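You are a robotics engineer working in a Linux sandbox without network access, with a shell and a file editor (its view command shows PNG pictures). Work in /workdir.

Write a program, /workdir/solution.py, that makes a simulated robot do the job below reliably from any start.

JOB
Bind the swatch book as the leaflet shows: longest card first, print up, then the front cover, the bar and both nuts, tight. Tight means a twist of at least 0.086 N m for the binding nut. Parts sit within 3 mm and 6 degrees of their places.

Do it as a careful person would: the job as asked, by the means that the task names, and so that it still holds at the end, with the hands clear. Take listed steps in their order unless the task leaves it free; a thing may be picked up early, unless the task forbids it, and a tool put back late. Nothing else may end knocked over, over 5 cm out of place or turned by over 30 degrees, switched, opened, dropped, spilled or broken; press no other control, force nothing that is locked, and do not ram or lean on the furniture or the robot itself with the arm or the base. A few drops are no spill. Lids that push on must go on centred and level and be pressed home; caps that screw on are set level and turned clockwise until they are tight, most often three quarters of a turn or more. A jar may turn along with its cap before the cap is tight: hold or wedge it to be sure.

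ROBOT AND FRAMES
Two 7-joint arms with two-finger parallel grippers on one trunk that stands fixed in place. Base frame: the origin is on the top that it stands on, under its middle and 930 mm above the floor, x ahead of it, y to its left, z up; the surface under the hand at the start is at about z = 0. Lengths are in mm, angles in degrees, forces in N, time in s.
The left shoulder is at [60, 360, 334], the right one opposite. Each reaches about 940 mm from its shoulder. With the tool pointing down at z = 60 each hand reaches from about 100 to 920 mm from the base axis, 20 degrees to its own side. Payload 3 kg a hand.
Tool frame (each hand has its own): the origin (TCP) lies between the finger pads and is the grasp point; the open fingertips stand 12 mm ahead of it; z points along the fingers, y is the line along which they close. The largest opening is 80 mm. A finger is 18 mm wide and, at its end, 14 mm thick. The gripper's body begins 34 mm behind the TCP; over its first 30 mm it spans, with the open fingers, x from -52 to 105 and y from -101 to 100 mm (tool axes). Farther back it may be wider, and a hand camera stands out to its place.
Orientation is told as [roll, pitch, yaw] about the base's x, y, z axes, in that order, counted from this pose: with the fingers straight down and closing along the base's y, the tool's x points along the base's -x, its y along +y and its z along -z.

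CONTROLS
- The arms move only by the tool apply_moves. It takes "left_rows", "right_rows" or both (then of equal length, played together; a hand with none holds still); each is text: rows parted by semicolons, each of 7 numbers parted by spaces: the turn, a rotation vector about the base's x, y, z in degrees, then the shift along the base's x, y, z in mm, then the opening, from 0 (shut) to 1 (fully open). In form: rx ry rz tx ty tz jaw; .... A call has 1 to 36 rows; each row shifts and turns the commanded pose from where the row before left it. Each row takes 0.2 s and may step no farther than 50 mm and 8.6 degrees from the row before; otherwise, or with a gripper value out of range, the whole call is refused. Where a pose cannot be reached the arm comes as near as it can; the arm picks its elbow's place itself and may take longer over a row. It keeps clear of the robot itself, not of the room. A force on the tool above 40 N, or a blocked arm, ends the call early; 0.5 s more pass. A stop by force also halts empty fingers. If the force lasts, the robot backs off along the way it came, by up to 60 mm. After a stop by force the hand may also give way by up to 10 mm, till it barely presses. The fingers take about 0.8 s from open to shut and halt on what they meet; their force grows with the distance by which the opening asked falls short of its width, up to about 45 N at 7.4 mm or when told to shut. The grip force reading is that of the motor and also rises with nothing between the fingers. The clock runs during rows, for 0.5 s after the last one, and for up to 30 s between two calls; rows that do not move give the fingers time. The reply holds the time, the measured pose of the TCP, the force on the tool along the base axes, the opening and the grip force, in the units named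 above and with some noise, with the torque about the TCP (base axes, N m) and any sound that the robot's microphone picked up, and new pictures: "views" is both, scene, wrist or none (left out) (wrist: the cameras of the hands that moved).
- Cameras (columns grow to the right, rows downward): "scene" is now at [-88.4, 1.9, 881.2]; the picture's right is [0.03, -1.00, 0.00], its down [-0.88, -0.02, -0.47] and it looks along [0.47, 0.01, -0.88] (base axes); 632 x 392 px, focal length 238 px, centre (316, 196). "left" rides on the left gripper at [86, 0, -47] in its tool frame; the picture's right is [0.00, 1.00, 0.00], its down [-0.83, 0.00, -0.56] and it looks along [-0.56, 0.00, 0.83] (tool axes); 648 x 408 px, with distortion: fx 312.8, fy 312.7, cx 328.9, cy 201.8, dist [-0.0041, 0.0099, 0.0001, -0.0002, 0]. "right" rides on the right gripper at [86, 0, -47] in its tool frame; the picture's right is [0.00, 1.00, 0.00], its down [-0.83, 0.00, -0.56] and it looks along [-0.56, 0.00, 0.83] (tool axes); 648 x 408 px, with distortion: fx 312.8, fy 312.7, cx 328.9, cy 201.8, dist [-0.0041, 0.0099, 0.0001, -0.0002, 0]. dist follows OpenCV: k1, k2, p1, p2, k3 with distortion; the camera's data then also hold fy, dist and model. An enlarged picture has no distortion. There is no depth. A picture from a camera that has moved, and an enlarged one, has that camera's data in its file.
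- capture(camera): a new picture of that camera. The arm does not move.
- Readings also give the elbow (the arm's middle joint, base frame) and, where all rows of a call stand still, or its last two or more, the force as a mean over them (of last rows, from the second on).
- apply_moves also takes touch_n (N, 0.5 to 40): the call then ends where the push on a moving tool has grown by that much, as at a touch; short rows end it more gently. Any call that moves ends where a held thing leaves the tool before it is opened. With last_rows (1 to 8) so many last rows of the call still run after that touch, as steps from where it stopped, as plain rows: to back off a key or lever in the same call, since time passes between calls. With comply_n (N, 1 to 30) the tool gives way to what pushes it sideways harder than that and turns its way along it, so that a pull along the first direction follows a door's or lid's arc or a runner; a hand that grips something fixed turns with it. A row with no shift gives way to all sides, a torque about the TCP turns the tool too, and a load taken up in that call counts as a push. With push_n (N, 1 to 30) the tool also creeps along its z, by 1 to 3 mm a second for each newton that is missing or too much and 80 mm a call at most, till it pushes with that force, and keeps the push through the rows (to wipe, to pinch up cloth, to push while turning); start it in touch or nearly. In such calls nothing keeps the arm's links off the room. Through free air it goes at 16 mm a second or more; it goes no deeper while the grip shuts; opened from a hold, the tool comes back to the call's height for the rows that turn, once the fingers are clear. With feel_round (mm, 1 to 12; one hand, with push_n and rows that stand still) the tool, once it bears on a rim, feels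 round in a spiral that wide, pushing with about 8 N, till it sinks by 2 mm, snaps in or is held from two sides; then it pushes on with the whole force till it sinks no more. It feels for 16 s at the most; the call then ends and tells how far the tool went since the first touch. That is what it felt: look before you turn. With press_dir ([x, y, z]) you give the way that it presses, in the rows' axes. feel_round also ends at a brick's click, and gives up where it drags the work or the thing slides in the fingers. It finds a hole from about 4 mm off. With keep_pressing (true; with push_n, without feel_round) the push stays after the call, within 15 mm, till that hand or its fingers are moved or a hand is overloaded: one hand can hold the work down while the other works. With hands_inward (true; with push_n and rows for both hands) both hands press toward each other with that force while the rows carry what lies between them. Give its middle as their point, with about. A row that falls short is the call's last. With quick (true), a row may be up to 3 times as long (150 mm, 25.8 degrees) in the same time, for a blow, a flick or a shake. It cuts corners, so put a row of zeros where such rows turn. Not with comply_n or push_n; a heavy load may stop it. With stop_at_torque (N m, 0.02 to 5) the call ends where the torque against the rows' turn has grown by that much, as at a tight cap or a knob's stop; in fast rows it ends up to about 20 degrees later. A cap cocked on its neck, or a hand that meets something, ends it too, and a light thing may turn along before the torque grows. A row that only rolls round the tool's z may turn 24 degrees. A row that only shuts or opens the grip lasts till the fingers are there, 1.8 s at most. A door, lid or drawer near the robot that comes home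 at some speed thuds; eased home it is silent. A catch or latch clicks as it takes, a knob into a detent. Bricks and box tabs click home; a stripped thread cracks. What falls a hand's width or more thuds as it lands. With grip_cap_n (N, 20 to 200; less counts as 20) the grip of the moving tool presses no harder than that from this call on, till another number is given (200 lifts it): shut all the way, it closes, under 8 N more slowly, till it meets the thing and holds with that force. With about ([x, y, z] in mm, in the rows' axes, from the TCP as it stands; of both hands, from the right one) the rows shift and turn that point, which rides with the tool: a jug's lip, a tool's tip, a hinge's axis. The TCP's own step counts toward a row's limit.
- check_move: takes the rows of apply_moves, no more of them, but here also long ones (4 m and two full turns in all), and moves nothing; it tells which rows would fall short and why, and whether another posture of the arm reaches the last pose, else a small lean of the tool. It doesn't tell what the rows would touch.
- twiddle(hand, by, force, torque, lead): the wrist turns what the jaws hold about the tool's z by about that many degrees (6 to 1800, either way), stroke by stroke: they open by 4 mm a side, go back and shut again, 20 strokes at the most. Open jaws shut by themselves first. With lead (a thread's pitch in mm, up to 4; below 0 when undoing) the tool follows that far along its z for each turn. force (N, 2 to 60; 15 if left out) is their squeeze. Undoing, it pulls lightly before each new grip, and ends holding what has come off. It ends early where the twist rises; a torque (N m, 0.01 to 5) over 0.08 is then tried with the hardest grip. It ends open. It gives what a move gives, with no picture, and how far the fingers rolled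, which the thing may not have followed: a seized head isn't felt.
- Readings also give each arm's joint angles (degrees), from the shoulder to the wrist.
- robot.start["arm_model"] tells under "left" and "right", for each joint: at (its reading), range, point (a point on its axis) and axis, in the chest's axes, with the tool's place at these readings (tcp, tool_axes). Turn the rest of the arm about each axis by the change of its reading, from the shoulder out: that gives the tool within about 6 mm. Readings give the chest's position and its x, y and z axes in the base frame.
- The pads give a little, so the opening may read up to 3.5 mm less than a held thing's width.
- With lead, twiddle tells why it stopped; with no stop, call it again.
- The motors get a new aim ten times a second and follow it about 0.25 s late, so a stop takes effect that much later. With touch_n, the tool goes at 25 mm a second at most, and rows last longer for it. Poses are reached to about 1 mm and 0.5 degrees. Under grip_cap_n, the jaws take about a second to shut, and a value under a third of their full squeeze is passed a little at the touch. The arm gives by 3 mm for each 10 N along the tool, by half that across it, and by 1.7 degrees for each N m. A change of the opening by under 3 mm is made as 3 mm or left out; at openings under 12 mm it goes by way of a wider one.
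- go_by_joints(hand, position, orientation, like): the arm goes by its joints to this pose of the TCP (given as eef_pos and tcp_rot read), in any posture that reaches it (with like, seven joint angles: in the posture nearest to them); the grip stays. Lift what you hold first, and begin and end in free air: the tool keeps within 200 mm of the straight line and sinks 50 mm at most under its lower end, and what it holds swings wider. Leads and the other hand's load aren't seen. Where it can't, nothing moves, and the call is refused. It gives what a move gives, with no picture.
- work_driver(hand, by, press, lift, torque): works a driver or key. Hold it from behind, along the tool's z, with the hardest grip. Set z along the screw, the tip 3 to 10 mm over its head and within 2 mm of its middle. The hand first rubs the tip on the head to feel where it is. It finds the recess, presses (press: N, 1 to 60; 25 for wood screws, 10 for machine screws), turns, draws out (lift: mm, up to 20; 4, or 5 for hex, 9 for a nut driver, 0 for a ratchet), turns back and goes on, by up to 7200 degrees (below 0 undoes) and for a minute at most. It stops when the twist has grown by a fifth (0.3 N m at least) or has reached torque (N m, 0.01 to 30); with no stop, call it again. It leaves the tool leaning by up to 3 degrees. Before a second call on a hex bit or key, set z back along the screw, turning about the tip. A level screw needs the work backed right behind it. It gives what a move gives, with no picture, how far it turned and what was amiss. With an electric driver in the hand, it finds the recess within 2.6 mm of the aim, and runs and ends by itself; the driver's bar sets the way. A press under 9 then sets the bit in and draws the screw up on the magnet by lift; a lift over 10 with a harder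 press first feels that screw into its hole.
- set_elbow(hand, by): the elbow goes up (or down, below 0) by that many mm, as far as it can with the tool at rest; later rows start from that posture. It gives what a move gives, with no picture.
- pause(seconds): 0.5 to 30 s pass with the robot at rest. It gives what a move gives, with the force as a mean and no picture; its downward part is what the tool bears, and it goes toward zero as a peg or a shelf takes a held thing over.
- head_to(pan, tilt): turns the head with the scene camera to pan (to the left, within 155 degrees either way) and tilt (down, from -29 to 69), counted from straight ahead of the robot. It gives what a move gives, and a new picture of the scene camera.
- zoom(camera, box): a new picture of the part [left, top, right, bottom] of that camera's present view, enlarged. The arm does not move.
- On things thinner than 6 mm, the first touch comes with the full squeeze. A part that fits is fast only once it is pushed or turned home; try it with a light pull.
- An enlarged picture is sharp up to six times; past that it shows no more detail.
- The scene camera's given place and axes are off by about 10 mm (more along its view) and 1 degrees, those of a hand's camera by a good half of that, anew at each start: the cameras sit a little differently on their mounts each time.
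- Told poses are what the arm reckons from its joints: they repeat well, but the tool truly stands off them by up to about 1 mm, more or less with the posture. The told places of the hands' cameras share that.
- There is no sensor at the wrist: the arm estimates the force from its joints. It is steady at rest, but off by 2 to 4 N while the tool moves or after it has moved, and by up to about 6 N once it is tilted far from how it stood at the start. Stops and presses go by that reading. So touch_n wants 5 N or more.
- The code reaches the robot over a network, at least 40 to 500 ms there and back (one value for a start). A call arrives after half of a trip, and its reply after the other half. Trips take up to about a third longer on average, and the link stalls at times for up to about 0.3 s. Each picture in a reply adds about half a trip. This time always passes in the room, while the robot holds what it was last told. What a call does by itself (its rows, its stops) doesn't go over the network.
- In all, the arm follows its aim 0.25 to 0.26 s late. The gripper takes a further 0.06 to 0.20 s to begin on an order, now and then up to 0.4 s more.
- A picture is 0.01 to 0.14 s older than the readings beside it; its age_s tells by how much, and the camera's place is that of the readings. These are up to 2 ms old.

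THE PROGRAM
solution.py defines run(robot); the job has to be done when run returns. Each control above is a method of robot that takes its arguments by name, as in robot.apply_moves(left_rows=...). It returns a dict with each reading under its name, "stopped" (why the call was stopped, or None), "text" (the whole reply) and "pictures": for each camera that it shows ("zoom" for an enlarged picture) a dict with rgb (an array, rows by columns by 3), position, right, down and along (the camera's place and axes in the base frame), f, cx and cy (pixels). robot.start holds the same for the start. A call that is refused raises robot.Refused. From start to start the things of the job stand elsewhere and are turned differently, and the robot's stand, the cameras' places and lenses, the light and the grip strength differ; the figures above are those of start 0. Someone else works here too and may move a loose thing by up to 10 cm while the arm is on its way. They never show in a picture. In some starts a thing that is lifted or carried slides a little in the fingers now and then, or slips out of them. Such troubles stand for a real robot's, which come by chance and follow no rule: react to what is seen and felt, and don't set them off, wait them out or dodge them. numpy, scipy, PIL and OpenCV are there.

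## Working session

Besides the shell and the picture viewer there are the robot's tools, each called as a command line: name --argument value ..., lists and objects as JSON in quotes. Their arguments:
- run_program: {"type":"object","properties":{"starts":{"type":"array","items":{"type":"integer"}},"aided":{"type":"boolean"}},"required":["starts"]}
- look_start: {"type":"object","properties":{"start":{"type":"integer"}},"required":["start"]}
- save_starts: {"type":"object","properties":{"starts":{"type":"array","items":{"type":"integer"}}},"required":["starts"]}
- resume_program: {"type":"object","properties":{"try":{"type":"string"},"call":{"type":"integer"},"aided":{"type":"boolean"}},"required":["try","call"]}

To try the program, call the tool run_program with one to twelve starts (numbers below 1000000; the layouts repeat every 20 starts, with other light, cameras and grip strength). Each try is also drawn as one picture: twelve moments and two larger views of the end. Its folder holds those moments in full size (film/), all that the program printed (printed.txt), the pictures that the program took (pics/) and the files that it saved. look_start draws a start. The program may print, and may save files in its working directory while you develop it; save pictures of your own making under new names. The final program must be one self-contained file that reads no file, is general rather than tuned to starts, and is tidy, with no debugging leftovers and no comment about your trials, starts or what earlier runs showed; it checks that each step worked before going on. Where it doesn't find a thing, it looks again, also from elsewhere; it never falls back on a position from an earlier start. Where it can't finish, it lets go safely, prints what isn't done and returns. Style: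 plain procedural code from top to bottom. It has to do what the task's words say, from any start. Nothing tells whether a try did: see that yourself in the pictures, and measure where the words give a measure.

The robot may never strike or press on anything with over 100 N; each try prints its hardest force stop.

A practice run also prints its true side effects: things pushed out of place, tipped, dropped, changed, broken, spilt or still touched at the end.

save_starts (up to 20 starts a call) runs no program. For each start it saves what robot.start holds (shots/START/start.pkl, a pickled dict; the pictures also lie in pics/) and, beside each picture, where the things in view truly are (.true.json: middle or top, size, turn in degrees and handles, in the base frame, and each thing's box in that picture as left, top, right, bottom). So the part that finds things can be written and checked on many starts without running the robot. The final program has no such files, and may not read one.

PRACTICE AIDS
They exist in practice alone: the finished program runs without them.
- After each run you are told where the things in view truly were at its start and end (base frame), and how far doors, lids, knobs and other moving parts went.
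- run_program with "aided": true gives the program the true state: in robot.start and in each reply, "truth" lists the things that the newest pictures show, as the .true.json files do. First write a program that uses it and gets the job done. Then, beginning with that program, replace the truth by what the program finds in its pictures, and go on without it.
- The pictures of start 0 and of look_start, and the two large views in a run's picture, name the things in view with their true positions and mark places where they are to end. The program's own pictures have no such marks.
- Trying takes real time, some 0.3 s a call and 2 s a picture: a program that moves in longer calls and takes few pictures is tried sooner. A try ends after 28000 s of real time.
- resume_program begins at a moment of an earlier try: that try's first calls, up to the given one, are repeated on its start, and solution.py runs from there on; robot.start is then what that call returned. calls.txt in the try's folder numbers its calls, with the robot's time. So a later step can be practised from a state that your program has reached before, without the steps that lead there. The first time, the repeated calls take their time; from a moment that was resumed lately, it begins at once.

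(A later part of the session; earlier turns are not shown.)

run_program --starts '[0,5,7,9,15,18]' --aided true

```text
start 0: the program ran to its end; ended at 23 s after 10 calls; force stops 0; side effects: none; picture: runs/011_start0/film.png
truly, at the start (base frame, mm): back cover middle [325.0, 5.0, 34.0], turned -90.0 degrees; red sample card middle [435.0, -107.0, 21.0], turned -90.0 degrees; blue sample card middle [310.0, 195.0, 21.0], turned -90.0 degrees; green sample card middle [305.0, -185.0, 21.0], turned -90.0 degrees; white sample card middle [450.0, 117.0, 21.0], turned -90.0 degrees; purple sample card middle [295.0, 117.0, 21.0], turned -90.0 degrees; orange sample card middle [460.0, -185.0, 21.0], turned -90.0 degrees; yellow sample card middle [465.0, 195.0, 21.0], turned -90.0 degrees; front cover middle [280.0, -107.0, 21.0], turned -90.0 degrees; binding bar middle [450.0, 5.0, 15.0], turned 0.0 degrees; binding nut middle [505.0, 33.0, 17.0], turned -90.0 degrees; binding nut middle [488.0, -5.0, 17.0], turned 88.0 degrees; sponge middle [510.0, -310.0, 16.0]; printed sheet middle [555.0, 509.0, 113.0], its own corners [[750.0, 316.0, 113.0], [658.0, 764.0, 113.0], [359.0, 702.0, 113.0], [452.0, 255.0, 113.0]], 100% lying open; outsize tag pack middle [390.0, -300.0, 18.0], turned 174.0 degrees; printed sheet middle [555.0, 513.0, 114.0], its own corners [[749.0, 318.0, 114.0], [660.0, 766.0, 114.0], [361.0, 707.0, 114.0], [450.0, 259.0, 114.0]], 100% lying open
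truly, at the end (base frame, mm): back cover middle [325.0, 5.0, 34.0], turned -90.0 degrees; red sample card middle [435.0, -107.0, 21.0], turned -90.0 degrees; blue sample card middle [310.0, 195.0, 21.0], turned -90.0 degrees; green sample card middle [305.0, -185.0, 21.0], turned -90.0 degrees; white sample card middle [450.0, 117.0, 21.0], turned -90.0 degrees; purple sample card middle [295.0, 117.0, 21.0], turned -90.0 degrees; orange sample card middle [460.0, -185.0, 21.0], turned -90.0 degrees; yellow sample card middle [465.0, 195.0, 21.0], turned -90.0 degrees; front cover middle [280.0, -107.0, 21.0], turned -90.0 degrees; binding bar middle [450.0, 5.0, 15.0], turned 0.0 degrees; binding nut middle [505.0, 33.0, 17.0], turned -90.0 degrees; binding nut middle [488.0, -5.0, 17.0], turned 88.0 degrees; beige work board middle [375.0, 5.0, 10.0], turned -90.0 degrees; swatch book leaflet middle [672.0, -14.0, 133.0], turned -94.0 degrees; printed sheet middle [555.0, 509.0, 113.0], its own corners [[750.0, 316.0, 113.0], [658.0, 764.0, 113.0], [359.0, 702.0, 113.0], [452.0, 255.0, 113.0]], 100% lying open; printed sheet middle [555.0, 513.0, 114.0], its own corners [[749.0, 318.0, 114.0], [660.0, 766.0, 114.0], [361.0, 707.0, 114.0], [450.0, 259.0, 114.0]], 100% lying open
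   1.9 left [420.0, 435.0, 350.0] None -> [419.9, 435.5, 349.9] [-0.2, -0.2, 0.0] F [-0.5, 1.0, 1.2] T [-0.09, -0.23, 0.12] w 80.0 0.0 None []
   4.5 right [455.0, 5.0, 300.0] (0, 0, 0) -> [454.6, 5.7, 299.6] [0.0, 0.0, 0.1] F [-0.2, -0.6, 1.4] T [0.12, -0.11, 0.09] w 80.0 0.1 None []
   6.9 right [380.0, 5.0, 110.0] (0, 0, 0) -> [379.5, 5.1, 109.6] [0.0, 0.0, 0.1] F [-1.4, 1.2, 0.8] T [-0.02, -0.04, 0.21] w 80.0 0.1 None []
   8.9 rel 5 {'views': 'wrist'} -> [380.0, 5.2, 109.2] [-0.2, 0.0, 90.2] F [-1.8, 0.2, 0.6] T [-0.01, -0.21, 0.0] w 80.0 0.1 None []
  10.9 rel 5 {'views': 'wrist'} -> [380.0, 5.3, 109.4] [0.0, 0.1, 179.9] F [0.4, -0.3, 2.3] T [-0.04, 0.06, 0.13] w 80.0 0.1 None []
  12.7 right [335.0, 5.0, 100.0] (0, 20, 180) -> [334.8, 4.8, 99.9] [-0.3, 20.0, 179.8] F [-1.0, 1.2, -0.2] T [-0.22, -0.12, 0.15] w 80.0 0.1 None []
  14.4 right [380.0, 5.0, 110.0] (0, 0, 180) -> [379.7, 5.2, 109.6] [-0.1, 0.0, -179.9] F [-1.7, 0.8, -0.2] T [-0.15, -0.2, -0.07] w 80.0 0.2 None []
  17.4 rel 11 {'views': 'wrist'} -> [379.8, 5.1, 109.8] [0.2, 0.0, -60.0] F [-1.1, 1.1, 0.5] T [-0.17, -0.03, 0.09] w 80.0 0.0 None []
  20.4 right [400.0, 5.0, 100.0] (0, 25, 0) -> [399.7, 5.2, 99.6] [-0.1, 25.0, 0.0] F [0.1, 0.0, 1.1] T [-0.06, -0.06, 0.21] w 80.0 0.0 None []
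  22.4 right [490.0, 5.0, 85.0] (0, 0, 0) -> [490.0, 5.2, 84.5] [0.1, 0.2, -0.2] F [-2.8, 1.8, 2.0] T [-0.23, -0.28, 0.07] w 80.0 0.1 None []

start 5: the program ran to its end; ended at 19 s after 10 calls; force stops 0; side effects: none; picture: runs/011_start5/film.png
truly, at the start (base frame, mm): back cover middle [325.0, -45.0, 34.0], turned -90.0 degrees; red sample card middle [435.0, -157.0, 21.0], turned -90.0 degrees; blue sample card middle [310.0, 145.0, 21.0], turned -90.0 degrees; green sample card middle [305.0, -235.0, 21.0], turned -90.0 degrees; white sample card middle [450.0, 67.0, 21.0], turned -90.0 degrees; purple sample card middle [295.0, 67.0, 21.0], turned -90.0 degrees; orange sample card middle [460.0, -235.0, 21.0], turned -90.0 degrees; yellow sample card middle [465.0, 145.0, 21.0], turned -90.0 degrees; front cover middle [280.0, -157.0, 21.0], turned -90.0 degrees; binding bar middle [450.0, -45.0, 15.0], turned 0.0 degrees; binding nut middle [505.0, -1.0, 17.0], turned 113.0 degrees; binding nut middle [505.0, -73.0, 17.0], turned -90.0 degrees; sponge middle [510.0, -360.0, 16.0]; outsize tag pack middle [390.0, -350.0, 18.0], turned 174.0 degrees; swatch book leaflet middle [669.0, -45.0, 133.0], turned -92.0 degrees; rubber stamp middle [280.0, -340.0, 39.0], turned -90.0 degrees
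truly, at the end (base frame, mm): back cover middle [325.0, -45.0, 34.0], turned -90.0 degrees; red sample card middle [435.0, -157.0, 21.0], turned -90.0 degrees; blue sample card middle [310.0, 145.0, 21.0], turned -90.0 degrees; green sample card middle [305.0, -235.0, 21.0], turned -90.0 degrees; white sample card middle [450.0, 67.0, 21.0], turned -90.0 degrees; purple sample card middle [295.0, 67.0, 21.0], turned -90.0 degrees; orange sample card middle [460.0, -235.0, 21.0], turned -90.0 degrees; yellow sample card middle [465.0, 145.0, 21.0], turned -90.0 degrees; front cover middle [280.0, -157.0, 21.0], turned -90.0 degrees; binding bar middle [450.0, -45.0, 15.0], turned 0.0 degrees; binding nut middle [505.0, -1.0, 17.0], turned 113.0 degrees; binding nut middle [505.0, -73.0, 17.0], turned -90.0 degrees; beige work board middle [375.0, -45.0, 10.0], turned -90.0 degrees; swatch book leaflet middle [669.0, -45.0, 133.0], turned -92.0 degrees; printed sheet middle [555.0, 459.0, 113.0], its own corners [[750.0, 266.0, 113.0], [658.0, 714.0, 113.0], [359.0, 652.0, 113.0], [452.0, 205.0, 113.0]], 100% lying open; printed sheet middle [555.0, 463.0, 114.0], its own corners [[749.0, 268.0, 114.0], [660.0, 716.0, 114.0], [361.0, 657.0, 114.0], [450.0, 209.0, 114.0]], 100% lying open
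   2.0 left [420.0, 385.0, 350.0] None -> [419.5, 384.9, 349.9] [0.0, -0.2, 0.0] F [1.3, -0.8, 0.0] T [-0.08, -0.21, 0.07] w 80.1 0.0 None []
   4.1 right [455.0, -45.0, 300.0] (0, 0, 0) -> [454.4, -44.8, 300.1] [0.1, 0.0, 0.0] F [1.3, 0.2, -0.5] T [0.17, 0.14, 0.19] w 80.1 0.0 None []
   6.0 right [380.0, -45.0, 110.0] (0, 0, 0) -> [379.2, -45.0, 109.7] [0.0, 0.0, 0.0] F [0.6, -0.4, -0.5] T [0.09, 0.24, 0.03] w 80.1 0.0 None []
   7.7 rel 5 {'views': 'wrist'} -> [379.4, -45.0, 109.5] [0.0, 0.0, 90.1] F [1.1, -1.1, 1.5] T [0.09, 0.32, 0.12] w 80.1 0.1 None []
   9.4 rel 5 {'views': 'wrist'} -> [379.8, -45.0, 109.7] [0.1, 0.3, 179.9] F [-0.6, -1.3, -0.3] T [0.24, -0.1, 0.18] w 80.1 0.1 None []
  10.8 right [335.0, -45.0, 100.0] (0, 20, 180) -> [334.4, -45.4, 100.2] [-0.2, 20.0, 180.0] F [0.5, 0.3, 0.1] T [0.15, 0.27, 0.08] w 80.1 0.0 None []
  12.1 right [380.0, -45.0, 110.0] (0, 0, 180) -> [380.0, -45.1, 109.4] [-0.2, -0.1, 179.9] F [0.5, -0.3, 0.5] T [0.35, 0.27, 0.16] w 80.1 0.1 None []
  14.9 rel 11 {'views': 'wrist'} -> [380.0, -45.1, 109.7] [-0.1, 0.0, -60.0] F [-0.3, -0.8, 2.5] T [0.28, 0.06, 0.14] w 80.1 0.0 None []
  17.6 right [400.0, -45.0, 100.0] (0, 25, 0) -> [399.8, -45.2, 99.9] [0.0, 25.2, 0.1] F [-1.3, -0.3, 1.5] T [0.14, -0.05, 0.22] w 80.1 0.2 None []
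  19.2 right [490.0, -45.0, 85.0] (0, 0, 0) -> [489.5, -45.4, 84.7] [-0.1, -0.1, 0.1] F [-1.5, 0.2, -0.1] T [0.06, -0.14, 0.03] w 80.1 0.1 None []

start 7: the program ran to its end; ended at 20 s after 10 calls; force stops 0; side effects: none; picture: runs/011_start7/film.png
truly, at the start (base frame, mm): back cover middle [325.0, 5.0, 34.0], turned -90.0 degrees; red sample card middle [435.0, -107.0, 21.0], turned -90.0 degrees; blue sample card middle [310.0, 195.0, 21.0], turned -90.0 degrees; green sample card middle [305.0, -185.0, 21.0], turned -90.0 degrees; white sample card middle [450.0, 117.0, 21.0], turned -90.0 degrees; purple sample card middle [295.0, 117.0, 21.0], turned -90.0 degrees; orange sample card middle [460.0, -185.0, 21.0], turned -90.0 degrees; yellow sample card middle [465.0, 195.0, 21.0], turned -90.0 degrees; front cover middle [280.0, -107.0, 21.0], turned -90.0 degrees; binding bar middle [458.0, 24.0, 15.0], turned 159.0 degrees; binding nut middle [505.0, 33.0, 17.0], turned -90.0 degrees; binding nut middle [514.0, -14.0, 17.0], turned 77.0 degrees; sponge middle [510.0, -310.0, 16.0]; job card middle [670.0, -320.0, 0.0], its own corners [[708.0, -384.0, 0.0], [708.0, -256.0, 0.0], [632.0, -256.0, 0.0], [632.0, -384.0, 0.0]], 100% lying open; outsize tag pack middle [390.0, -300.0, 18.0], turned 174.0 degrees; swatch book leaflet middle [686.0, -22.0, 133.0], turned -91.0 degrees
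truly, at the end (base frame, mm): back cover middle [325.0, 5.0, 34.0], turned -90.0 degrees; red sample card middle [435.0, -107.0, 21.0], turned -90.0 degrees; blue sample card middle [310.0, 195.0, 21.0], turned -90.0 degrees; green sample card middle [305.0, -185.0, 21.0], turned -90.0 degrees; white sample card middle [450.0, 117.0, 21.0], turned -90.0 degrees; purple sample card middle [295.0, 117.0, 21.0], turned -90.0 degrees; orange sample card middle [460.0, -185.0, 21.0], turned -90.0 degrees; yellow sample card middle [465.0, 195.0, 21.0], turned -90.0 degrees; front cover middle [280.0, -107.0, 21.0], turned -90.0 degrees; binding bar middle [458.0, 24.0, 15.0], turned 159.0 degrees; binding nut middle [505.0, 33.0, 17.0], turned -90.0 degrees; binding nut middle [514.0, -14.0, 17.0], turned 77.0 degrees; beige work board middle [375.0, 5.0, 10.0], turned -90.0 degrees; swatch book leaflet middle [686.0, -22.0, 133.0], turned -91.0 degrees; printed sheet middle [555.0, 509.0, 113.0], its own corners [[751.0, 316.0, 113.0], [658.0, 764.0, 113.0], [359.0, 702.0, 113.0], [452.0, 254.0, 113.0]], 100% lying open; printed sheet middle [555.0, 512.0, 114.0], its own corners [[749.0, 318.0, 114.0], [660.0, 766.0, 114.0], [361.0, 707.0, 114.0], [450.0, 259.0, 114.0]], 100% lying open
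   2.0 left [420.0, 435.0, 350.0] None -> [419.0, 435.3, 350.3] [-0.2, -0.1, -0.1] F [2.6, 0.1, -0.2] T [0.13, 0.17, 0.03] w 80.0 0.1 None []
   4.2 right [455.0, 5.0, 300.0] (0, 0, 0) -> [454.2, 4.8, 299.9] [-0.1, 0.0, 0.0] F [-0.4, -1.6, 0.6] T [0.16, 0.11, 0.15] w 80.0 0.1 None []
   6.2 right [380.0, 5.0, 110.0] (0, 0, 0) -> [379.1, 4.9, 109.8] [0.0, -0.1, 0.0] F [-0.4, -1.0, 1.3] T [0.09, 0.13, 0.0] w 80.0 0.1 None []
   8.0 rel 5 {'views': 'wrist'} -> [379.7, 4.9, 109.8] [-0.1, 0.1, 90.0] F [0.0, -1.2, 0.7] T [0.05, 0.12, 0.05] w 80.0 0.1 None []
   9.8 rel 5 {'views': 'wrist'} -> [379.9, 5.0, 109.5] [0.2, 0.2, -179.8] F [0.4, -1.7, 1.2] T [0.01, 0.1, 0.01] w 80.0 0.1 None []
  11.3 right [335.0, 5.0, 100.0] (0, 20, 180) -> [334.8, 5.0, 100.1] [0.0, 19.9, 179.8] F [0.2, -2.8, 0.1] T [0.17, 0.07, 0.06] w 80.0 0.0 None []
  12.6 right [380.0, 5.0, 110.0] (0, 0, 180) -> [379.2, 5.0, 109.6] [-0.2, -0.2, -179.9] F [-0.9, -1.8, 0.2] T [0.14, -0.12, -0.03] w 80.0 0.1 None []
  15.6 rel 11 {'views': 'wrist'} -> [379.7, 5.1, 109.8] [0.2, -0.1, -60.0] F [0.4, -1.1, 0.6] T [-0.04, 0.08, -0.09] w 80.0 0.1 None []
  18.3 right [400.0, 5.0, 100.0] (0, 25, 0) -> [399.7, 4.6, 99.7] [0.1, 25.1, 0.2] F [-0.8, -1.6, 1.3] T [0.03, -0.32, -0.14] w 80.0 0.0 None []
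  20.0 right [490.0, 5.0, 85.0] (0, 0, 0) -> [489.4, 5.1, 84.2] [-0.2, -0.2, 0.0] F [-0.2, -1.7, 2.3] T [0.16, 0.07, -0.05] w 80.0 0.2 None []

start 9: the program ran to its end; ended at 23 s after 10 calls; force stops 0; side effects: none; picture: runs/011_start9/film.png
truly, at the start (base frame, mm): back cover middle [275.0, 55.0, 34.0], turned -90.0 degrees; red sample card middle [385.0, -57.0, 21.0], turned -90.0 degrees; blue sample card middle [260.0, 245.0, 21.0], turned -90.0 degrees; green sample card middle [255.0, -135.0, 21.0], turned -90.0 degrees; white sample card middle [400.0, 167.0, 21.0], turned -90.0 degrees; purple sample card middle [245.0, 167.0, 21.0], turned -90.0 degrees; orange sample card middle [410.0, -135.0, 21.0], turned -90.0 degrees; yellow sample card middle [415.0, 245.0, 21.0], turned -90.0 degrees; front cover middle [230.0, -57.0, 21.0], turned -90.0 degrees; binding bar middle [400.0, 55.0, 15.0], turned 0.0 degrees; binding nut middle [455.0, 83.0, 17.0], turned -90.0 degrees; binding nut middle [471.0, 15.0, 17.0], turned -77.0 degrees; swatch book leaflet middle [617.0, 56.0, 133.0], turned -93.0 degrees; printed sheet middle [505.0, 559.0, 113.0], its own corners [[701.0, 366.0, 113.0], [608.0, 814.0, 113.0], [309.0, 752.0, 113.0], [402.0, 304.0, 113.0]], 100% lying open; printed sheet middle [505.0, 562.0, 114.0], its own corners [[699.0, 368.0, 114.0], [610.0, 816.0, 114.0], [311.0, 757.0, 114.0], [400.0, 309.0, 114.0]], 100% lying open; printed sheet middle [505.0, 566.0, 115.0], its own corners [[700.0, 372.0, 115.0], [609.0, 820.0, 114.0], [310.0, 760.0, 114.0], [401.0, 312.0, 114.0]], 100% lying open
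truly, at the end (base frame, mm): back cover middle [275.0, 55.0, 34.0], turned -90.0 degrees; red sample card middle [385.0, -57.0, 21.0], turned -90.0 degrees; blue sample card middle [260.0, 245.0, 21.0], turned -90.0 degrees; green sample card middle [255.0, -135.0, 21.0], turned -90.0 degrees; white sample card middle [400.0, 167.0, 21.0], turned -90.0 degrees; purple sample card middle [245.0, 167.0, 21.0], turned -90.0 degrees; orange sample card middle [410.0, -135.0, 21.0], turned -90.0 degrees; yellow sample card middle [415.0, 245.0, 21.0], turned -90.0 degrees; front cover middle [230.0, -57.0, 21.0], turned -90.0 degrees; binding bar middle [400.0, 55.0, 15.0], turned 0.0 degrees; binding nut middle [455.0, 83.0, 17.0], turned -90.0 degrees; binding nut middle [471.0, 15.0, 17.0], turned -77.0 degrees; beige work board middle [325.0, 55.0, 10.0], turned -90.0 degrees; swatch book leaflet middle [617.0, 56.0, 133.0], turned -93.0 degrees; printed sheet middle [505.0, 559.0, 113.0], its own corners [[701.0, 366.0, 113.0], [608.0, 814.0, 113.0], [309.0, 752.0, 113.0], [402.0, 304.0, 113.0]], 100% lying open; printed sheet middle [505.0, 562.0, 114.0], its own corners [[699.0, 368.0, 114.0], [610.0, 816.0, 114.0], [311.0, 757.0, 114.0], [400.0, 309.0, 114.0]], 100% lying open
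   1.6 left [420.0, 485.0, 350.0] None -> [419.5, 484.9, 350.2] [-0.1, -0.2, 0.0] F [1.4, 0.2, 0.4] T [0.11, 0.07, -0.08] w 79.9 0.0 None []
   3.7 right [405.0, 55.0, 300.0] (0, 0, 0) -> [405.0, 55.5, 300.0] [0.0, 0.0, 0.0] F [-0.4, -0.8, -1.6] T [0.23, -0.21, -0.04] w 79.9 0.0 None []
   6.2 right [330.0, 55.0, 110.0] (0, 0, 0) -> [330.1, 55.0, 110.0] [0.0, 0.0, 0.0] F [-1.0, -1.9, -1.5] T [0.27, -0.11, 0.0] w 79.9 0.1 None []
   8.3 rel 5 {'views': 'wrist'} -> [330.3, 54.7, 109.6] [-0.1, 0.0, 90.0] F [0.1, -2.5, -0.7] T [0.33, -0.13, -0.17] w 79.9 0.2 None []
  10.5 rel 5 {'views': 'wrist'} -> [330.4, 55.2, 110.1] [0.0, 0.1, -179.8] F [-0.3, -1.2, -0.8] T [0.17, -0.11, -0.01] w 79.9 0.1 None []
  12.4 right [285.0, 55.0, 100.0] (0, 20, 180) -> [284.9, 55.1, 100.5] [0.1, 20.0, -179.8] F [-0.3, -1.3, -3.1] T [0.35, -0.06, -0.02] w 79.9 0.0 None []
  14.1 right [330.0, 55.0, 110.0] (0, 0, 180) -> [330.4, 55.1, 110.4] [-0.1, 0.0, 180.0] F [0.4, -0.8, -1.6] T [0.02, -0.1, 0.07] w 79.9 0.0 None []
  17.3 rel 11 {'views': 'wrist'} -> [330.2, 54.9, 109.9] [0.0, 0.1, -60.3] F [0.4, -1.7, -1.3] T [0.17, -0.07, -0.01] w 79.9 0.2 None []
  20.4 right [350.0, 55.0, 100.0] (0, 25, 0) -> [350.4, 54.6, 99.7] [-0.1, 25.1, 0.2] F [1.1, -1.6, -1.5] T [0.14, 0.16, 0.0] w 79.9 0.1 None []
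  22.6 right [440.0, 55.0, 85.0] (0, 0, 0) -> [439.6, 55.0, 85.1] [-0.1, 0.0, -0.1] F [-0.1, -1.7, -0.2] T [0.19, -0.1, -0.07] w 79.9 0.1 None []

start 15: the program ran to its end; ended at 20 s after 10 calls; force stops 0; side effects: none; picture: runs/011_start15/film.png
truly, at the start (base frame, mm): back cover middle [325.0, -95.0, 34.0], turned -90.0 degrees; red sample card middle [435.0, -207.0, 21.0], turned -90.0 degrees; blue sample card middle [310.0, 95.0, 21.0], turned -90.0 degrees; green sample card middle [305.0, -285.0, 21.0], turned -90.0 degrees; white sample card middle [450.0, 17.0, 21.0], turned -90.0 degrees; purple sample card middle [295.0, 17.0, 21.0], turned -90.0 degrees; orange sample card middle [460.0, -285.0, 21.0], turned -90.0 degrees; yellow sample card middle [465.0, 95.0, 21.0], turned -90.0 degrees; front cover middle [280.0, -207.0, 21.0], turned -90.0 degrees; binding bar middle [447.0, -107.0, 15.0], turned 175.0 degrees; binding nut middle [490.0, -60.0, 17.0], turned -13.0 degrees; binding nut middle [505.0, -123.0, 17.0], turned -90.0 degrees; swatch book leaflet middle [675.0, -95.0, 133.0], turned -91.0 degrees; sponge middle [510.0, -410.0, 16.0]; outsize tag pack middle [390.0, -400.0, 18.0], turned 174.0 degrees; printed sheet middle [555.0, 409.0, 113.0], its own corners [[751.0, 216.0, 113.0], [658.0, 664.0, 113.0], [359.0, 602.0, 113.0], [452.0, 155.0, 113.0]], 100% lying open
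truly, at the end (base frame, mm): back cover middle [325.0, -95.0, 34.0], turned -90.0 degrees; red sample card middle [435.0, -207.0, 21.0], turned -90.0 degrees; blue sample card middle [310.0, 95.0, 21.0], turned -90.0 degrees; green sample card middle [305.0, -285.0, 21.0], turned -90.0 degrees; white sample card middle [450.0, 17.0, 21.0], turned -90.0 degrees; purple sample card middle [295.0, 17.0, 21.0], turned -90.0 degrees; orange sample card middle [460.0, -285.0, 21.0], turned -90.0 degrees; yellow sample card middle [465.0, 95.0, 21.0], turned -90.0 degrees; front cover middle [280.0, -207.0, 21.0], turned -90.0 degrees; binding bar middle [447.0, -107.0, 15.0], turned 175.0 degrees; binding nut middle [490.0, -60.0, 17.0], turned -13.0 degrees; binding nut middle [505.0, -123.0, 17.0], turned -90.0 degrees; beige work board middle [375.0, -95.0, 10.0], turned -90.0 degrees; swatch book leaflet middle [675.0, -95.0, 133.0], turned -91.0 degrees; printed sheet middle [555.0, 409.0, 113.0], its own corners [[751.0, 216.0, 113.0], [658.0, 664.0, 113.0], [359.0, 602.0, 113.0], [452.0, 155.0, 113.0]], 100% lying open; printed sheet middle [555.0, 413.0, 114.0], its own corners [[749.0, 218.0, 114.0], [660.0, 666.0, 114.0], [361.0, 607.0, 114.0], [450.0, 159.0, 114.0]], 100% lying open
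   2.2 left [420.0, 335.0, 350.0] None -> [418.8, 335.0, 348.6] [-0.2, -0.2, 0.0] F [1.0, -2.0, 1.9] T [-0.04, 0.06, 0.15] w 80.2 0.0 None []
   4.7 right [455.0, -95.0, 300.0] (0, 0, 0) -> [454.5, -94.6, 299.8] [0.0, 0.0, 0.0] F [-0.6, 0.5, -2.6] T [-0.13, -0.27, 0.05] w 80.2 0.0 None []
   6.6 right [380.0, -95.0, 110.0] (0, 0, 0) -> [379.0, -95.0, 110.0] [0.0, 0.0, 0.0] F [1.2, -1.4, -1.5] T [0.08, 0.15, 0.12] w 80.2 0.0 None []
   8.3 rel 5 {'views': 'wrist'} -> [379.7, -94.9, 109.5] [0.2, 0.0, 90.3] F [-0.3, -0.3, -1.6] T [-0.1, -0.1, 0.14] w 80.2 0.0 None []
   9.9 rel 5 {'views': 'wrist'} -> [379.7, -94.7, 109.3] [0.2, 0.1, -179.9] F [0.6, 1.6, -1.9] T [-0.27, -0.01, 0.07] w 80.2 0.1 None []
  11.5 right [335.0, -95.0, 100.0] (0, 20, 180) -> [334.9, -95.5, 100.0] [0.2, 20.2, 179.9] F [0.0, 1.1, -0.9] T [0.04, 0.02, 0.13] w 80.2 0.1 None []
  12.8 right [380.0, -95.0, 110.0] (0, 0, 180) -> [380.4, -95.0, 109.8] [-0.2, -0.1, 179.8] F [-0.9, -0.2, -0.8] T [-0.29, -0.15, -0.03] w 80.2 0.1 None []
  15.6 rel 11 {'views': 'wrist'} -> [379.3, -95.0, 109.6] [0.0, 0.0, -60.2] F [-0.3, 0.8, -2.4] T [-0.1, -0.12, 0.04] w 80.2 0.1 None []
  18.3 right [400.0, -95.0, 100.0] (0, 25, 0) -> [399.7, -95.5, 99.8] [0.1, 25.1, 0.1] F [-0.2, -0.4, -0.2] T [-0.31, -0.1, -0.12] w 80.2 0.1 None []
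  19.9 right [490.0, -95.0, 85.0] (0, 0, 0) -> [489.2, -95.2, 84.9] [-0.2, 0.1, -0.2] F [1.6, 0.0, -3.2] T [-0.08, 0.14, 0.17] w 80.2 0.0 None []

start 18: the program ran to its end; ended at 19 s after 10 calls; force stops 0; side effects: none; picture: runs/011_start18/film.png
truly, at the start (base frame, mm): back cover middle [325.0, 105.0, 34.0], turned -90.0 degrees; red sample card middle [435.0, -7.0, 21.0], turned -90.0 degrees; blue sample card middle [310.0, 295.0, 21.0], turned -90.0 degrees; green sample card middle [305.0, -85.0, 21.0], turned -90.0 degrees; white sample card middle [450.0, 217.0, 21.0], turned -90.0 degrees; purple sample card middle [295.0, 217.0, 21.0], turned -90.0 degrees; orange sample card middle [460.0, -85.0, 21.0], turned -90.0 degrees; yellow sample card middle [465.0, 295.0, 21.0], turned -90.0 degrees; front cover middle [280.0, -7.0, 21.0], turned -90.0 degrees; binding bar middle [450.0, 105.0, 15.0], turned 0.0 degrees; binding nut middle [505.0, 133.0, 17.0], turned -90.0 degrees; binding nut middle [492.0, 94.0, 17.0], turned -84.0 degrees; swatch book leaflet middle [688.0, 96.0, 133.0], turned -90.0 degrees; sponge middle [510.0, -210.0, 16.0]; job card middle [670.0, -220.0, 0.0], its own corners [[708.0, -284.0, 0.0], [708.0, -156.0, 0.0], [632.0, -156.0, 0.0], [632.0, -284.0, 0.0]], 100% lying open; beige work board middle [375.0, 105.0, 10.0], turned -90.0 degrees
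truly, at the end (base frame, mm): back cover middle [325.0, 105.0, 34.0], turned -90.0 degrees; red sample card middle [435.0, -7.0, 21.0], turned -90.0 degrees; blue sample card middle [310.0, 295.0, 21.0], turned -90.0 degrees; green sample card middle [305.0, -85.0, 21.0], turned -90.0 degrees; white sample card middle [450.0, 217.0, 21.0], turned -90.0 degrees; purple sample card middle [295.0, 217.0, 21.0], turned -90.0 degrees; orange sample card middle [460.0, -85.0, 21.0], turned -90.0 degrees; yellow sample card middle [465.0, 295.0, 21.0], turned -90.0 degrees; front cover middle [280.0, -7.0, 21.0], turned -90.0 degrees; binding bar middle [450.0, 105.0, 15.0], turned 0.0 degrees; binding nut middle [505.0, 133.0, 17.0], turned -90.0 degrees; binding nut middle [492.0, 94.0, 17.0], turned -84.0 degrees; beige work board middle [375.0, 105.0, 10.0], turned -90.0 degrees; swatch book leaflet middle [688.0, 96.0, 133.0], turned -90.0 degrees; printed sheet middle [555.0, 609.0, 113.0], its own corners [[751.0, 416.0, 113.0], [658.0, 864.0, 113.0], [359.0, 802.0, 113.0], [452.0, 354.0, 113.0]], 100% lying open; printed sheet middle [555.0, 612.0, 114.0], its own corners [[749.0, 418.0, 114.0], [660.0, 866.0, 114.0], [361.0, 807.0, 114.0], [450.0, 359.0, 114.0]], 100% lying open
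   1.8 left [420.0, 535.0, 350.0] None -> [419.7, 535.4, 349.9] [-0.2, -0.1, 0.0] F [1.2, 0.3, 0.8] T [-0.05, -0.06, 0.1] w 80.1 0.0 None []
   3.6 right [455.0, 105.0, 300.0] (0, 0, 0) -> [454.9, 104.8, 300.0] [-0.1, 0.0, -0.1] F [0.2, -1.7, -1.8] T [0.29, -0.07, -0.08] w 80.1 0.1 None []
   5.6 right [380.0, 105.0, 110.0] (0, 0, 0) -> [380.2, 105.0, 110.1] [0.0, 0.0, -0.1] F [-1.0, -1.9, 0.5] T [0.34, -0.1, -0.07] w 80.1 0.1 None []
   7.3 rel 5 {'views': 'wrist'} -> [380.0, 105.2, 110.3] [-0.2, 0.1, 89.9] F [-0.1, -2.1, -2.7] T [0.29, 0.03, -0.23] w 80.1 0.0 None []
   9.1 rel 5 {'views': 'wrist'} -> [380.4, 105.2, 110.4] [-0.3, 0.1, 179.9] F [0.8, -0.3, -2.7] T [-0.03, 0.09, -0.12] w 80.1 0.1 None []
  10.6 right [335.0, 105.0, 100.0] (0, 20, 180) -> [335.3, 105.2, 100.6] [0.1, 20.1, 179.8] F [-0.5, -2.9, -1.8] T [0.37, -0.08, 0.09] w 80.1 0.0 None []
  11.9 right [380.0, 105.0, 110.0] (0, 0, 180) -> [380.4, 105.8, 110.4] [0.0, 0.2, -179.8] F [-3.0, -2.4, -1.5] T [0.27, -0.28, -0.1] w 80.1 0.1 None []
  14.7 rel 11 {'views': 'wrist'} -> [380.5, 105.5, 110.1] [0.0, 0.3, -60.2] F [0.1, -1.2, -1.0] T [0.2, -0.1, -0.06] w 80.1 0.2 None []
  17.4 right [400.0, 105.0, 100.0] (0, 25, 0) -> [400.2, 105.2, 100.3] [-0.1, 25.0, 0.2] F [0.8, -2.6, -1.0] T [0.4, 0.11, -0.2] w 80.1 0.1 None []
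  19.2 right [490.0, 105.0, 85.0] (0, 0, 0) -> [490.1, 104.8, 84.7] [0.0, 0.0, 0.1] F [-1.6, -1.5, -2.7] T [0.21, -0.08, 0.03] w 80.1 0.0 None []
```

```bash
cd /workdir; ls -ld --time-style=full-iso runs/01*; ls runs/011*; cat runs/011*/printed.txt | cut -c1-150
```

```text
drwxr-xr-x 4 agent agent 4096 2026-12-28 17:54:34.904906898 +0000 runs/010_start0
drwxr-xr-x 4 agent agent 4096 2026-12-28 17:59:17.908918834 +0000 runs/011_start0
drwxr-xr-x 4 agent agent 4096 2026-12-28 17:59:57.184920491 +0000 runs/011_start15
drwxr-xr-x 4 agent agent 4096 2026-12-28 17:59:13.036918629 +0000 runs/011_start18
drwxr-xr-x 4 agent agent 4096 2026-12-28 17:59:48.416920121 +0000 runs/011_start5
drwxr-xr-x 4 agent agent 4096 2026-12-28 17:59:11.692918572 +0000 runs/011_start7
drwxr-xr-x 4 agent agent 4096 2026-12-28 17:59:17.428918814 +0000 runs/011_start9
runs/011_start0:
calls.txt
film
film.png
log.pkl
pics
printed.txt
solution.py

runs/011_start15:
calls.txt
film
film.png
log.pkl
pics
printed.txt
solution.py

runs/011_start18:
calls.txt
film
film.png
log.pkl
pics
printed.txt
solution.py

runs/011_start5:
calls.txt
film
film.png
log.pkl
pics
printed.txt
solution.py

runs/011_start7:
calls.txt
film
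film.png
log.pkl
pics
printed.txt
solution.py

runs/011_start9:
calls.txt
film
film.png
log.pkl
pics
printed.txt
solution.py
   1.9 left [420.0, 435.0, 350.0] None -> [419.9, 435.5, 349.9] [-0.2, -0.2, 0.0] F [-0.5, 1.0, 1.2] T [-0.09, -0.23, 0.12] w 80.0 0.0 None []
   4.5 right [455.0, 5.0, 300.0] (0, 0, 0) -> [454.6, 5.7, 299.6] [0.0, 0.0, 0.1] F [-0.2, -0.6, 1.4] T [0.12, -0.11, 0.09] w 80.0 0.1 None []
   6.9 right [380.0, 5.0, 110.0] (0, 0, 0) -> [379.5, 5.1, 109.6] [0.0, 0.0, 0.1] F [-1.4, 1.2, 0.8] T [-0.02, -0.04, 0.21] w 80.0 0.1 None []
   8.9 rel 5 {'views': 'wrist'} -> [380.0, 5.2, 109.2] [-0.2, 0.0, 90.2] F [-1.8, 0.2, 0.6] T [-0.01, -0.21, 0.0] w 80.0 0.1 None []
  10.9 rel 5 {'views': 'wrist'} -> [380.0, 5.3, 109.4] [0.0, 0.1, 179.9] F [0.4, -0.3, 2.3] T [-0.04, 0.06, 0.13] w 80.0 0.1 None []
  12.7 right [335.0, 5.0, 100.0] (0, 20, 180) -> [334.8, 4.8, 99.9] [-0.3, 20.0, 179.8] F [-1.0, 1.2, -0.2] T [-0.22, -0.12, 0.15] w 80.0 0.1 None []
  14.4 right [380.0, 5.0, 110.0] (0, 0, 180) -> [379.7, 5.2, 109.6] [-0.1, 0.0, -179.9] F [-1.7, 0.8, -0.2] T [-0.15, -0.2, -0.07] w 80.0 0.2 None []
  17.4 rel 11 {'views': 'wrist'} -> [379.8, 5.1, 109.8] [0.2, 0.0, -60.0] F [-1.1, 1.1, 0.5] T [-0.17, -0.03, 0.09] w 80.0 0.0 None []
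  20.4 right [400.0, 5.0, 100.0] (0, 25, 0) -> [399.7, 5.2, 99.6] [-0.1, 25.0, 0.0] F [0.1, 0.0, 1.1] T [-0.06, -0.06, 0.21] w 80.0 0.0 None []
  22.4 right [490.0, 5.0, 85.0] (0, 0, 0) -> [490.0, 5.2, 84.5] [0.1, 0.2, -0.2] F [-2.8, 1.8, 2.0] T [-0.23, -0.28, 0.07] w 80.0 0.1 None []
   2.2 left [420.0, 335.0, 350.0] None -> [418.8, 335.0, 348.6] [-0.2, -0.2, 0.0] F [1.0, -2.0, 1.9] T [-0.04, 0.06, 0.15] w 80.2 0.0 None []
   4.7 right [455.0, -95.0, 300.0] (0, 0, 0) -> [454.5, -94.6, 299.8] [0.0, 0.0, 0.0] F [-0.6, 0.5, -2.6] T [-0.13, -0.27, 0.05] w 80.2 0.0 None []
   6.6 right [380.0, -95.0, 110.0] (0, 0, 0) -> [379.0, -95.0, 110.0] [0.0, 0.0, 0.0] F [1.2, -1.4, -1.5] T [0.08, 0.15, 0.12] w 80.2 0.0 None []
   8.3 rel 5 {'views': 'wrist'} -> [379.7, -94.9, 109.5] [0.2, 0.0, 90.3] F [-0.3, -0.3, -1.6] T [-0.1, -0.1, 0.14] w 80.2 0.0 None []
   9.9 rel 5 {'views': 'wrist'} -> [379.7, -94.7, 109.3] [0.2, 0.1, -179.9] F [0.6, 1.6, -1.9] T [-0.27, -0.01, 0.07] w 80.2 0.1 None []
  11.5 right [335.0, -95.0, 100.0] (0, 20, 180) -> [334.9, -95.5, 100.0] [0.2, 20.2, 179.9] F [0.0, 1.1, -0.9] T [0.04, 0.02, 0.13] w 80.2 0.1 None []
  12.8 right [380.0, -95.0, 110.0] (0, 0, 180) -> [380.4, -95.0, 109.8] [-0.2, -0.1, 179.8] F [-0.9, -0.2, -0.8] T [-0.29, -0.15, -0.03] w 80.2 0.1 No
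  15.6 rel 11 {'views': 'wrist'} -> [379.3, -95.0, 109.6] [0.0, 0.0, -60.2] F [-0.3, 0.8, -2.4] T [-0.1, -0.12, 0.04] w 80.2 0.1 None []
  18.3 right [400.0, -95.0, 100.0] (0, 25, 0) -> [399.7, -95.5, 99.8] [0.1, 25.1, 0.1] F [-0.2, -0.4, -0.2] T [-0.31, -0.1, -0.12] w 80.2 0.1 None []
  19.9 right [490.0, -95.0, 85.0] (0, 0, 0) -> [489.2, -95.2, 84.9] [-0.2, 0.1, -0.2] F [1.6, 0.0, -3.2] T [-0.08, 0.14, 0.17] w 80.2 0.0 None []
   1.8 left [420.0, 535.0, 350.0] None -> [419.7, 535.4, 349.9] [-0.2, -0.1, 0.0] F [1.2, 0.3, 0.8] T [-0.05, -0.06, 0.1] w 80.1 0.0 None []
   3.6 right [455.0, 105.0, 300.0] (0, 0, 0) -> [454.9, 104.8, 300.0] [-0.1, 0.0, -0.1] F [0.2, -1.7, -1.8] T [0.29, -0.07, -0.08] w 80.1 0.1 None []
   5.6 right [380.0, 105.0, 110.0] (0, 0, 0) -> [380.2, 105.0, 110.1] [0.0, 0.0, -0.1] F [-1.0, -1.9, 0.5] T [0.34, -0.1, -0.07] w 80.1 0.1 None []
   7.3 rel 5 {'views': 'wrist'} -> [380.0, 105.2, 110.3] [-0.2, 0.1, 89.9] F [-0.1, -2.1, -2.7] T [0.29, 0.03, -0.23] w 80.1 0.0 None []
   9.1 rel 5 {'views': 'wrist'} -> [380.4, 105.2, 110.4] [-0.3, 0.1, 179.9] F [0.8, -0.3, -2.7] T [-0.03, 0.09, -0.12] w 80.1 0.1 None []
  10.6 right [335.0, 105.0, 100.0] (0, 20, 180) -> [335.3, 105.2, 100.6] [0.1, 20.1, 179.8] F [-0.5, -2.9, -1.8] T [0.37, -0.08, 0.09] w 80.1 0.0 None
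  11.9 right [380.0, 105.0, 110.0] (0, 0, 180) -> [380.4, 105.8, 110.4] [0.0, 0.2, -179.8] F [-3.0, -2.4, -1.5] T [0.27, -0.28, -0.1] w 80.1 0.1 None 
  14.7 rel 11 {'views': 'wrist'} -> [380.5, 105.5, 110.1] [0.0, 0.3, -60.2] F [0.1, -1.2, -1.0] T [0.2, -0.1, -0.06] w 80.1 0.2 None []
  17.4 right [400.0, 105.0, 100.0] (0, 25, 0) -> [400.2, 105.2, 100.3] [-0.1, 25.0, 0.2] F [0.8, -2.6, -1.0] T [0.4, 0.11, -0.2] w 80.1 0.1 None []
  19.2 right [490.0, 105.0, 85.0] (0, 0, 0) -> [490.1, 104.8, 84.7] [0.0, 0.0, 0.1] F [-1.6, -1.5, -2.7] T [0.21, -0.08, 0.03] w 80.1 0.0 None []
   2.0 left [420.0, 385.0, 350.0] None -> [419.5, 384.9, 349.9] [0.0, -0.2, 0.0] F [1.3, -0.8, 0.0] T [-0.08, -0.21, 0.07] w 80.1 0.0 None []
   4.1 right [455.0, -45.0, 300.0] (0, 0, 0) -> [454.4, -44.8, 300.1] [0.1, 0.0, 0.0] F [1.3, 0.2, -0.5] T [0.17, 0.14, 0.19] w 80.1 0.0 None []
   6.0 right [380.0, -45.0, 110.0] (0, 0, 0) -> [379.2, -45.0, 109.7] [0.0, 0.0, 0.0] F [0.6, -0.4, -0.5] T [0.09, 0.24, 0.03] w 80.1 0.0 None []
   7.7 rel 5 {'views': 'wrist'} -> [379.4, -45.0, 109.5] [0.0, 0.0, 90.1] F [1.1, -1.1, 1.5] T [0.09, 0.32, 0.12] w 80.1 0.1 None []
   9.4 rel 5 {'views': 'wrist'} -> [379.8, -45.0, 109.7] [0.1, 0.3, 179.9] F [-0.6, -1.3, -0.3] T [0.24, -0.1, 0.18] w 80.1 0.1 None []
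  10.8 right [335.0, -45.0, 100.0] (0, 20, 180) -> [334.4, -45.4, 100.2] [-0.2, 20.0, 180.0] F [0.5, 0.3, 0.1] T [0.15, 0.27, 0.08] w 80.1 0.0 None []
  12.1 right [380.0, -45.0, 110.0] (0, 0, 180) -> [380.0, -45.1, 109.4] [-0.2, -0.1, 179.9] F [0.5, -0.3, 0.5] T [0.35, 0.27, 0.16] w 80.1 0.1 None []
  14.9 rel 11 {'views': 'wrist'} -> [380.0, -45.1, 109.7] [-0.1, 0.0, -60.0] F [-0.3, -0.8, 2.5] T [0.28, 0.06, 0.14] w 80.1 0.0 None []
  17.6 right [400.0, -45.0, 100.0] (0, 25, 0) -> [399.8, -45.2, 99.9] [0.0, 25.2, 0.1] F [-1.3, -0.3, 1.5] T [0.14, -0.05, 0.22] w 80.1 0.2 None []
  19.2 right [490.0, -45.0, 85.0] (0, 0, 0) -> [489.5, -45.4, 84.7] [-0.1, -0.1, 0.1] F [-1.5, 0.2, -0.1] T [0.06, -0.14, 0.03] w 80.1 0.1 None []
   2.0 left [420.0, 435.0, 350.0] None -> [419.0, 435.3, 350.3] [-0.2, -0.1, -0.1] F [2.6, 0.1, -0.2] T [0.13, 0.17, 0.03] w 80.0 0.1 None []
   4.2 right [455.0, 5.0, 300.0] (0, 0, 0) -> [454.2, 4.8, 299.9] [-0.1, 0.0, 0.0] F [-0.4, -1.6, 0.6] T [0.16, 0.11, 0.15] w 80.0 0.1 None []
   6.2 right [380.0, 5.0, 110.0] (0, 0, 0) -> [379.1, 4.9, 109.8] [0.0, -0.1, 0.0] F [-0.4, -1.0, 1.3] T [0.09, 0.13, 0.0] w 80.0 0.1 None []
   8.0 rel 5 {'views': 'wrist'} -> [379.7, 4.9, 109.8] [-0.1, 0.1, 90.0] F [0.0, -1.2, 0.7] T [0.05, 0.12, 0.05] w 80.0 0.1 None []
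   9.8 rel 5 {'views': 'wrist'} -> [379.9, 5.0, 109.5] [0.2, 0.2, -179.8] F [0.4, -1.7, 1.2] T [0.01, 0.1, 0.01] w 80.0 0.1 None []
  11.3 right [335.0, 5.0, 100.0] (0, 20, 180) -> [334.8, 5.0, 100.1] [0.0, 19.9, 179.8] F [0.2, -2.8, 0.1] T [0.17, 0.07, 0.06] w 80.0 0.0 None []
  12.6 right [380.0, 5.0, 110.0] (0, 0, 180) -> [379.2, 5.0, 109.6] [-0.2, -0.2, -179.9] F [-0.9, -1.8, 0.2] T [0.14, -0.12, -0.03] w 80.0 0.1 None []
  15.6 rel 11 {'views': 'wrist'} -> [379.7, 5.1, 109.8] [0.2, -0.1, -60.0] F [0.4, -1.1, 0.6] T [-0.04, 0.08, -0.09] w 80.0 0.1 None []
  18.3 right [400.0, 5.0, 100.0] (0, 25, 0) -> [399.7, 4.6, 99.7] [0.1, 25.1, 0.2] F [-0.8, -1.6, 1.3] T [0.03, -0.32, -0.14] w 80.0 0.0 None []
  20.0 right [490.0, 5.0, 85.0] (0, 0, 0) -> [489.4, 5.1, 84.2] [-0.2, -0.2, 0.0] F [-0.2, -1.7, 2.3] T [0.16, 0.07, -0.05] w 80.0 0.2 None []
   1.6 left [420.0, 485.0, 350.0] None -> [419.5, 484.9, 350.2] [-0.1, -0.2, 0.0] F [1.4, 0.2, 0.4] T [0.11, 0.07, -0.08] w 79.9 0.0 None []
   3.7 right [405.0, 55.0, 300.0] (0, 0, 0) -> [405.0, 55.5, 300.0] [0.0, 0.0, 0.0] F [-0.4, -0.8, -1.6] T [0.23, -0.21, -0.04] w 79.9 0.0 None []
   6.2 right [330.0, 55.0, 110.0] (0, 0, 0) -> [330.1, 55.0, 110.0] [0.0, 0.0, 0.0] F [-1.0, -1.9, -1.5] T [0.27, -0.11, 0.0] w 79.9 0.1 None []
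   8.3 rel 5 {'views': 'wrist'} -> [330.3, 54.7, 109.6] [-0.1, 0.0, 90.0] F [0.1, -2.5, -0.7] T [0.33, -0.13, -0.17] w 79.9 0.2 None []
  10.5 rel 5 {'views': 'wrist'} -> [330.4, 55.2, 110.1] [0.0, 0.1, -179.8] F [-0.3, -1.2, -0.8] T [0.17, -0.11, -0.01] w 79.9 0.1 None []
  12.4 right [285.0, 55.0, 100.0] (0, 20, 180) -> [284.9, 55.1, 100.5] [0.1, 20.0, -179.8] F [-0.3, -1.3, -3.1] T [0.35, -0.06, -0.02] w 79.9 0.0 None
  14.1 right [330.0, 55.0, 110.0] (0, 0, 180) -> [330.4, 55.1, 110.4] [-0.1, 0.0, 180.0] F [0.4, -0.8, -1.6] T [0.02, -0.1, 0.07] w 79.9 0.0 None []
  17.3 rel 11 {'views': 'wrist'} -> [330.2, 54.9, 109.9] [0.0, 0.1, -60.3] F [0.4, -1.7, -1.3] T [0.17, -0.07, -0.01] w 79.9 0.2 None []
  20.4 right [350.0, 55.0, 100.0] (0, 25, 0) -> [350.4, 54.6, 99.7] [-0.1, 25.1, 0.2] F [1.1, -1.6, -1.5] T [0.14, 0.16, 0.0] w 79.9 0.1 None []
  22.6 right [440.0, 55.0, 85.0] (0, 0, 0) -> [439.6, 55.0, 85.1] [-0.1, 0.0, -0.1] F [-0.1, -1.7, -0.2] T [0.19, -0.1, -0.07] w 79.9 0.1 None []
```

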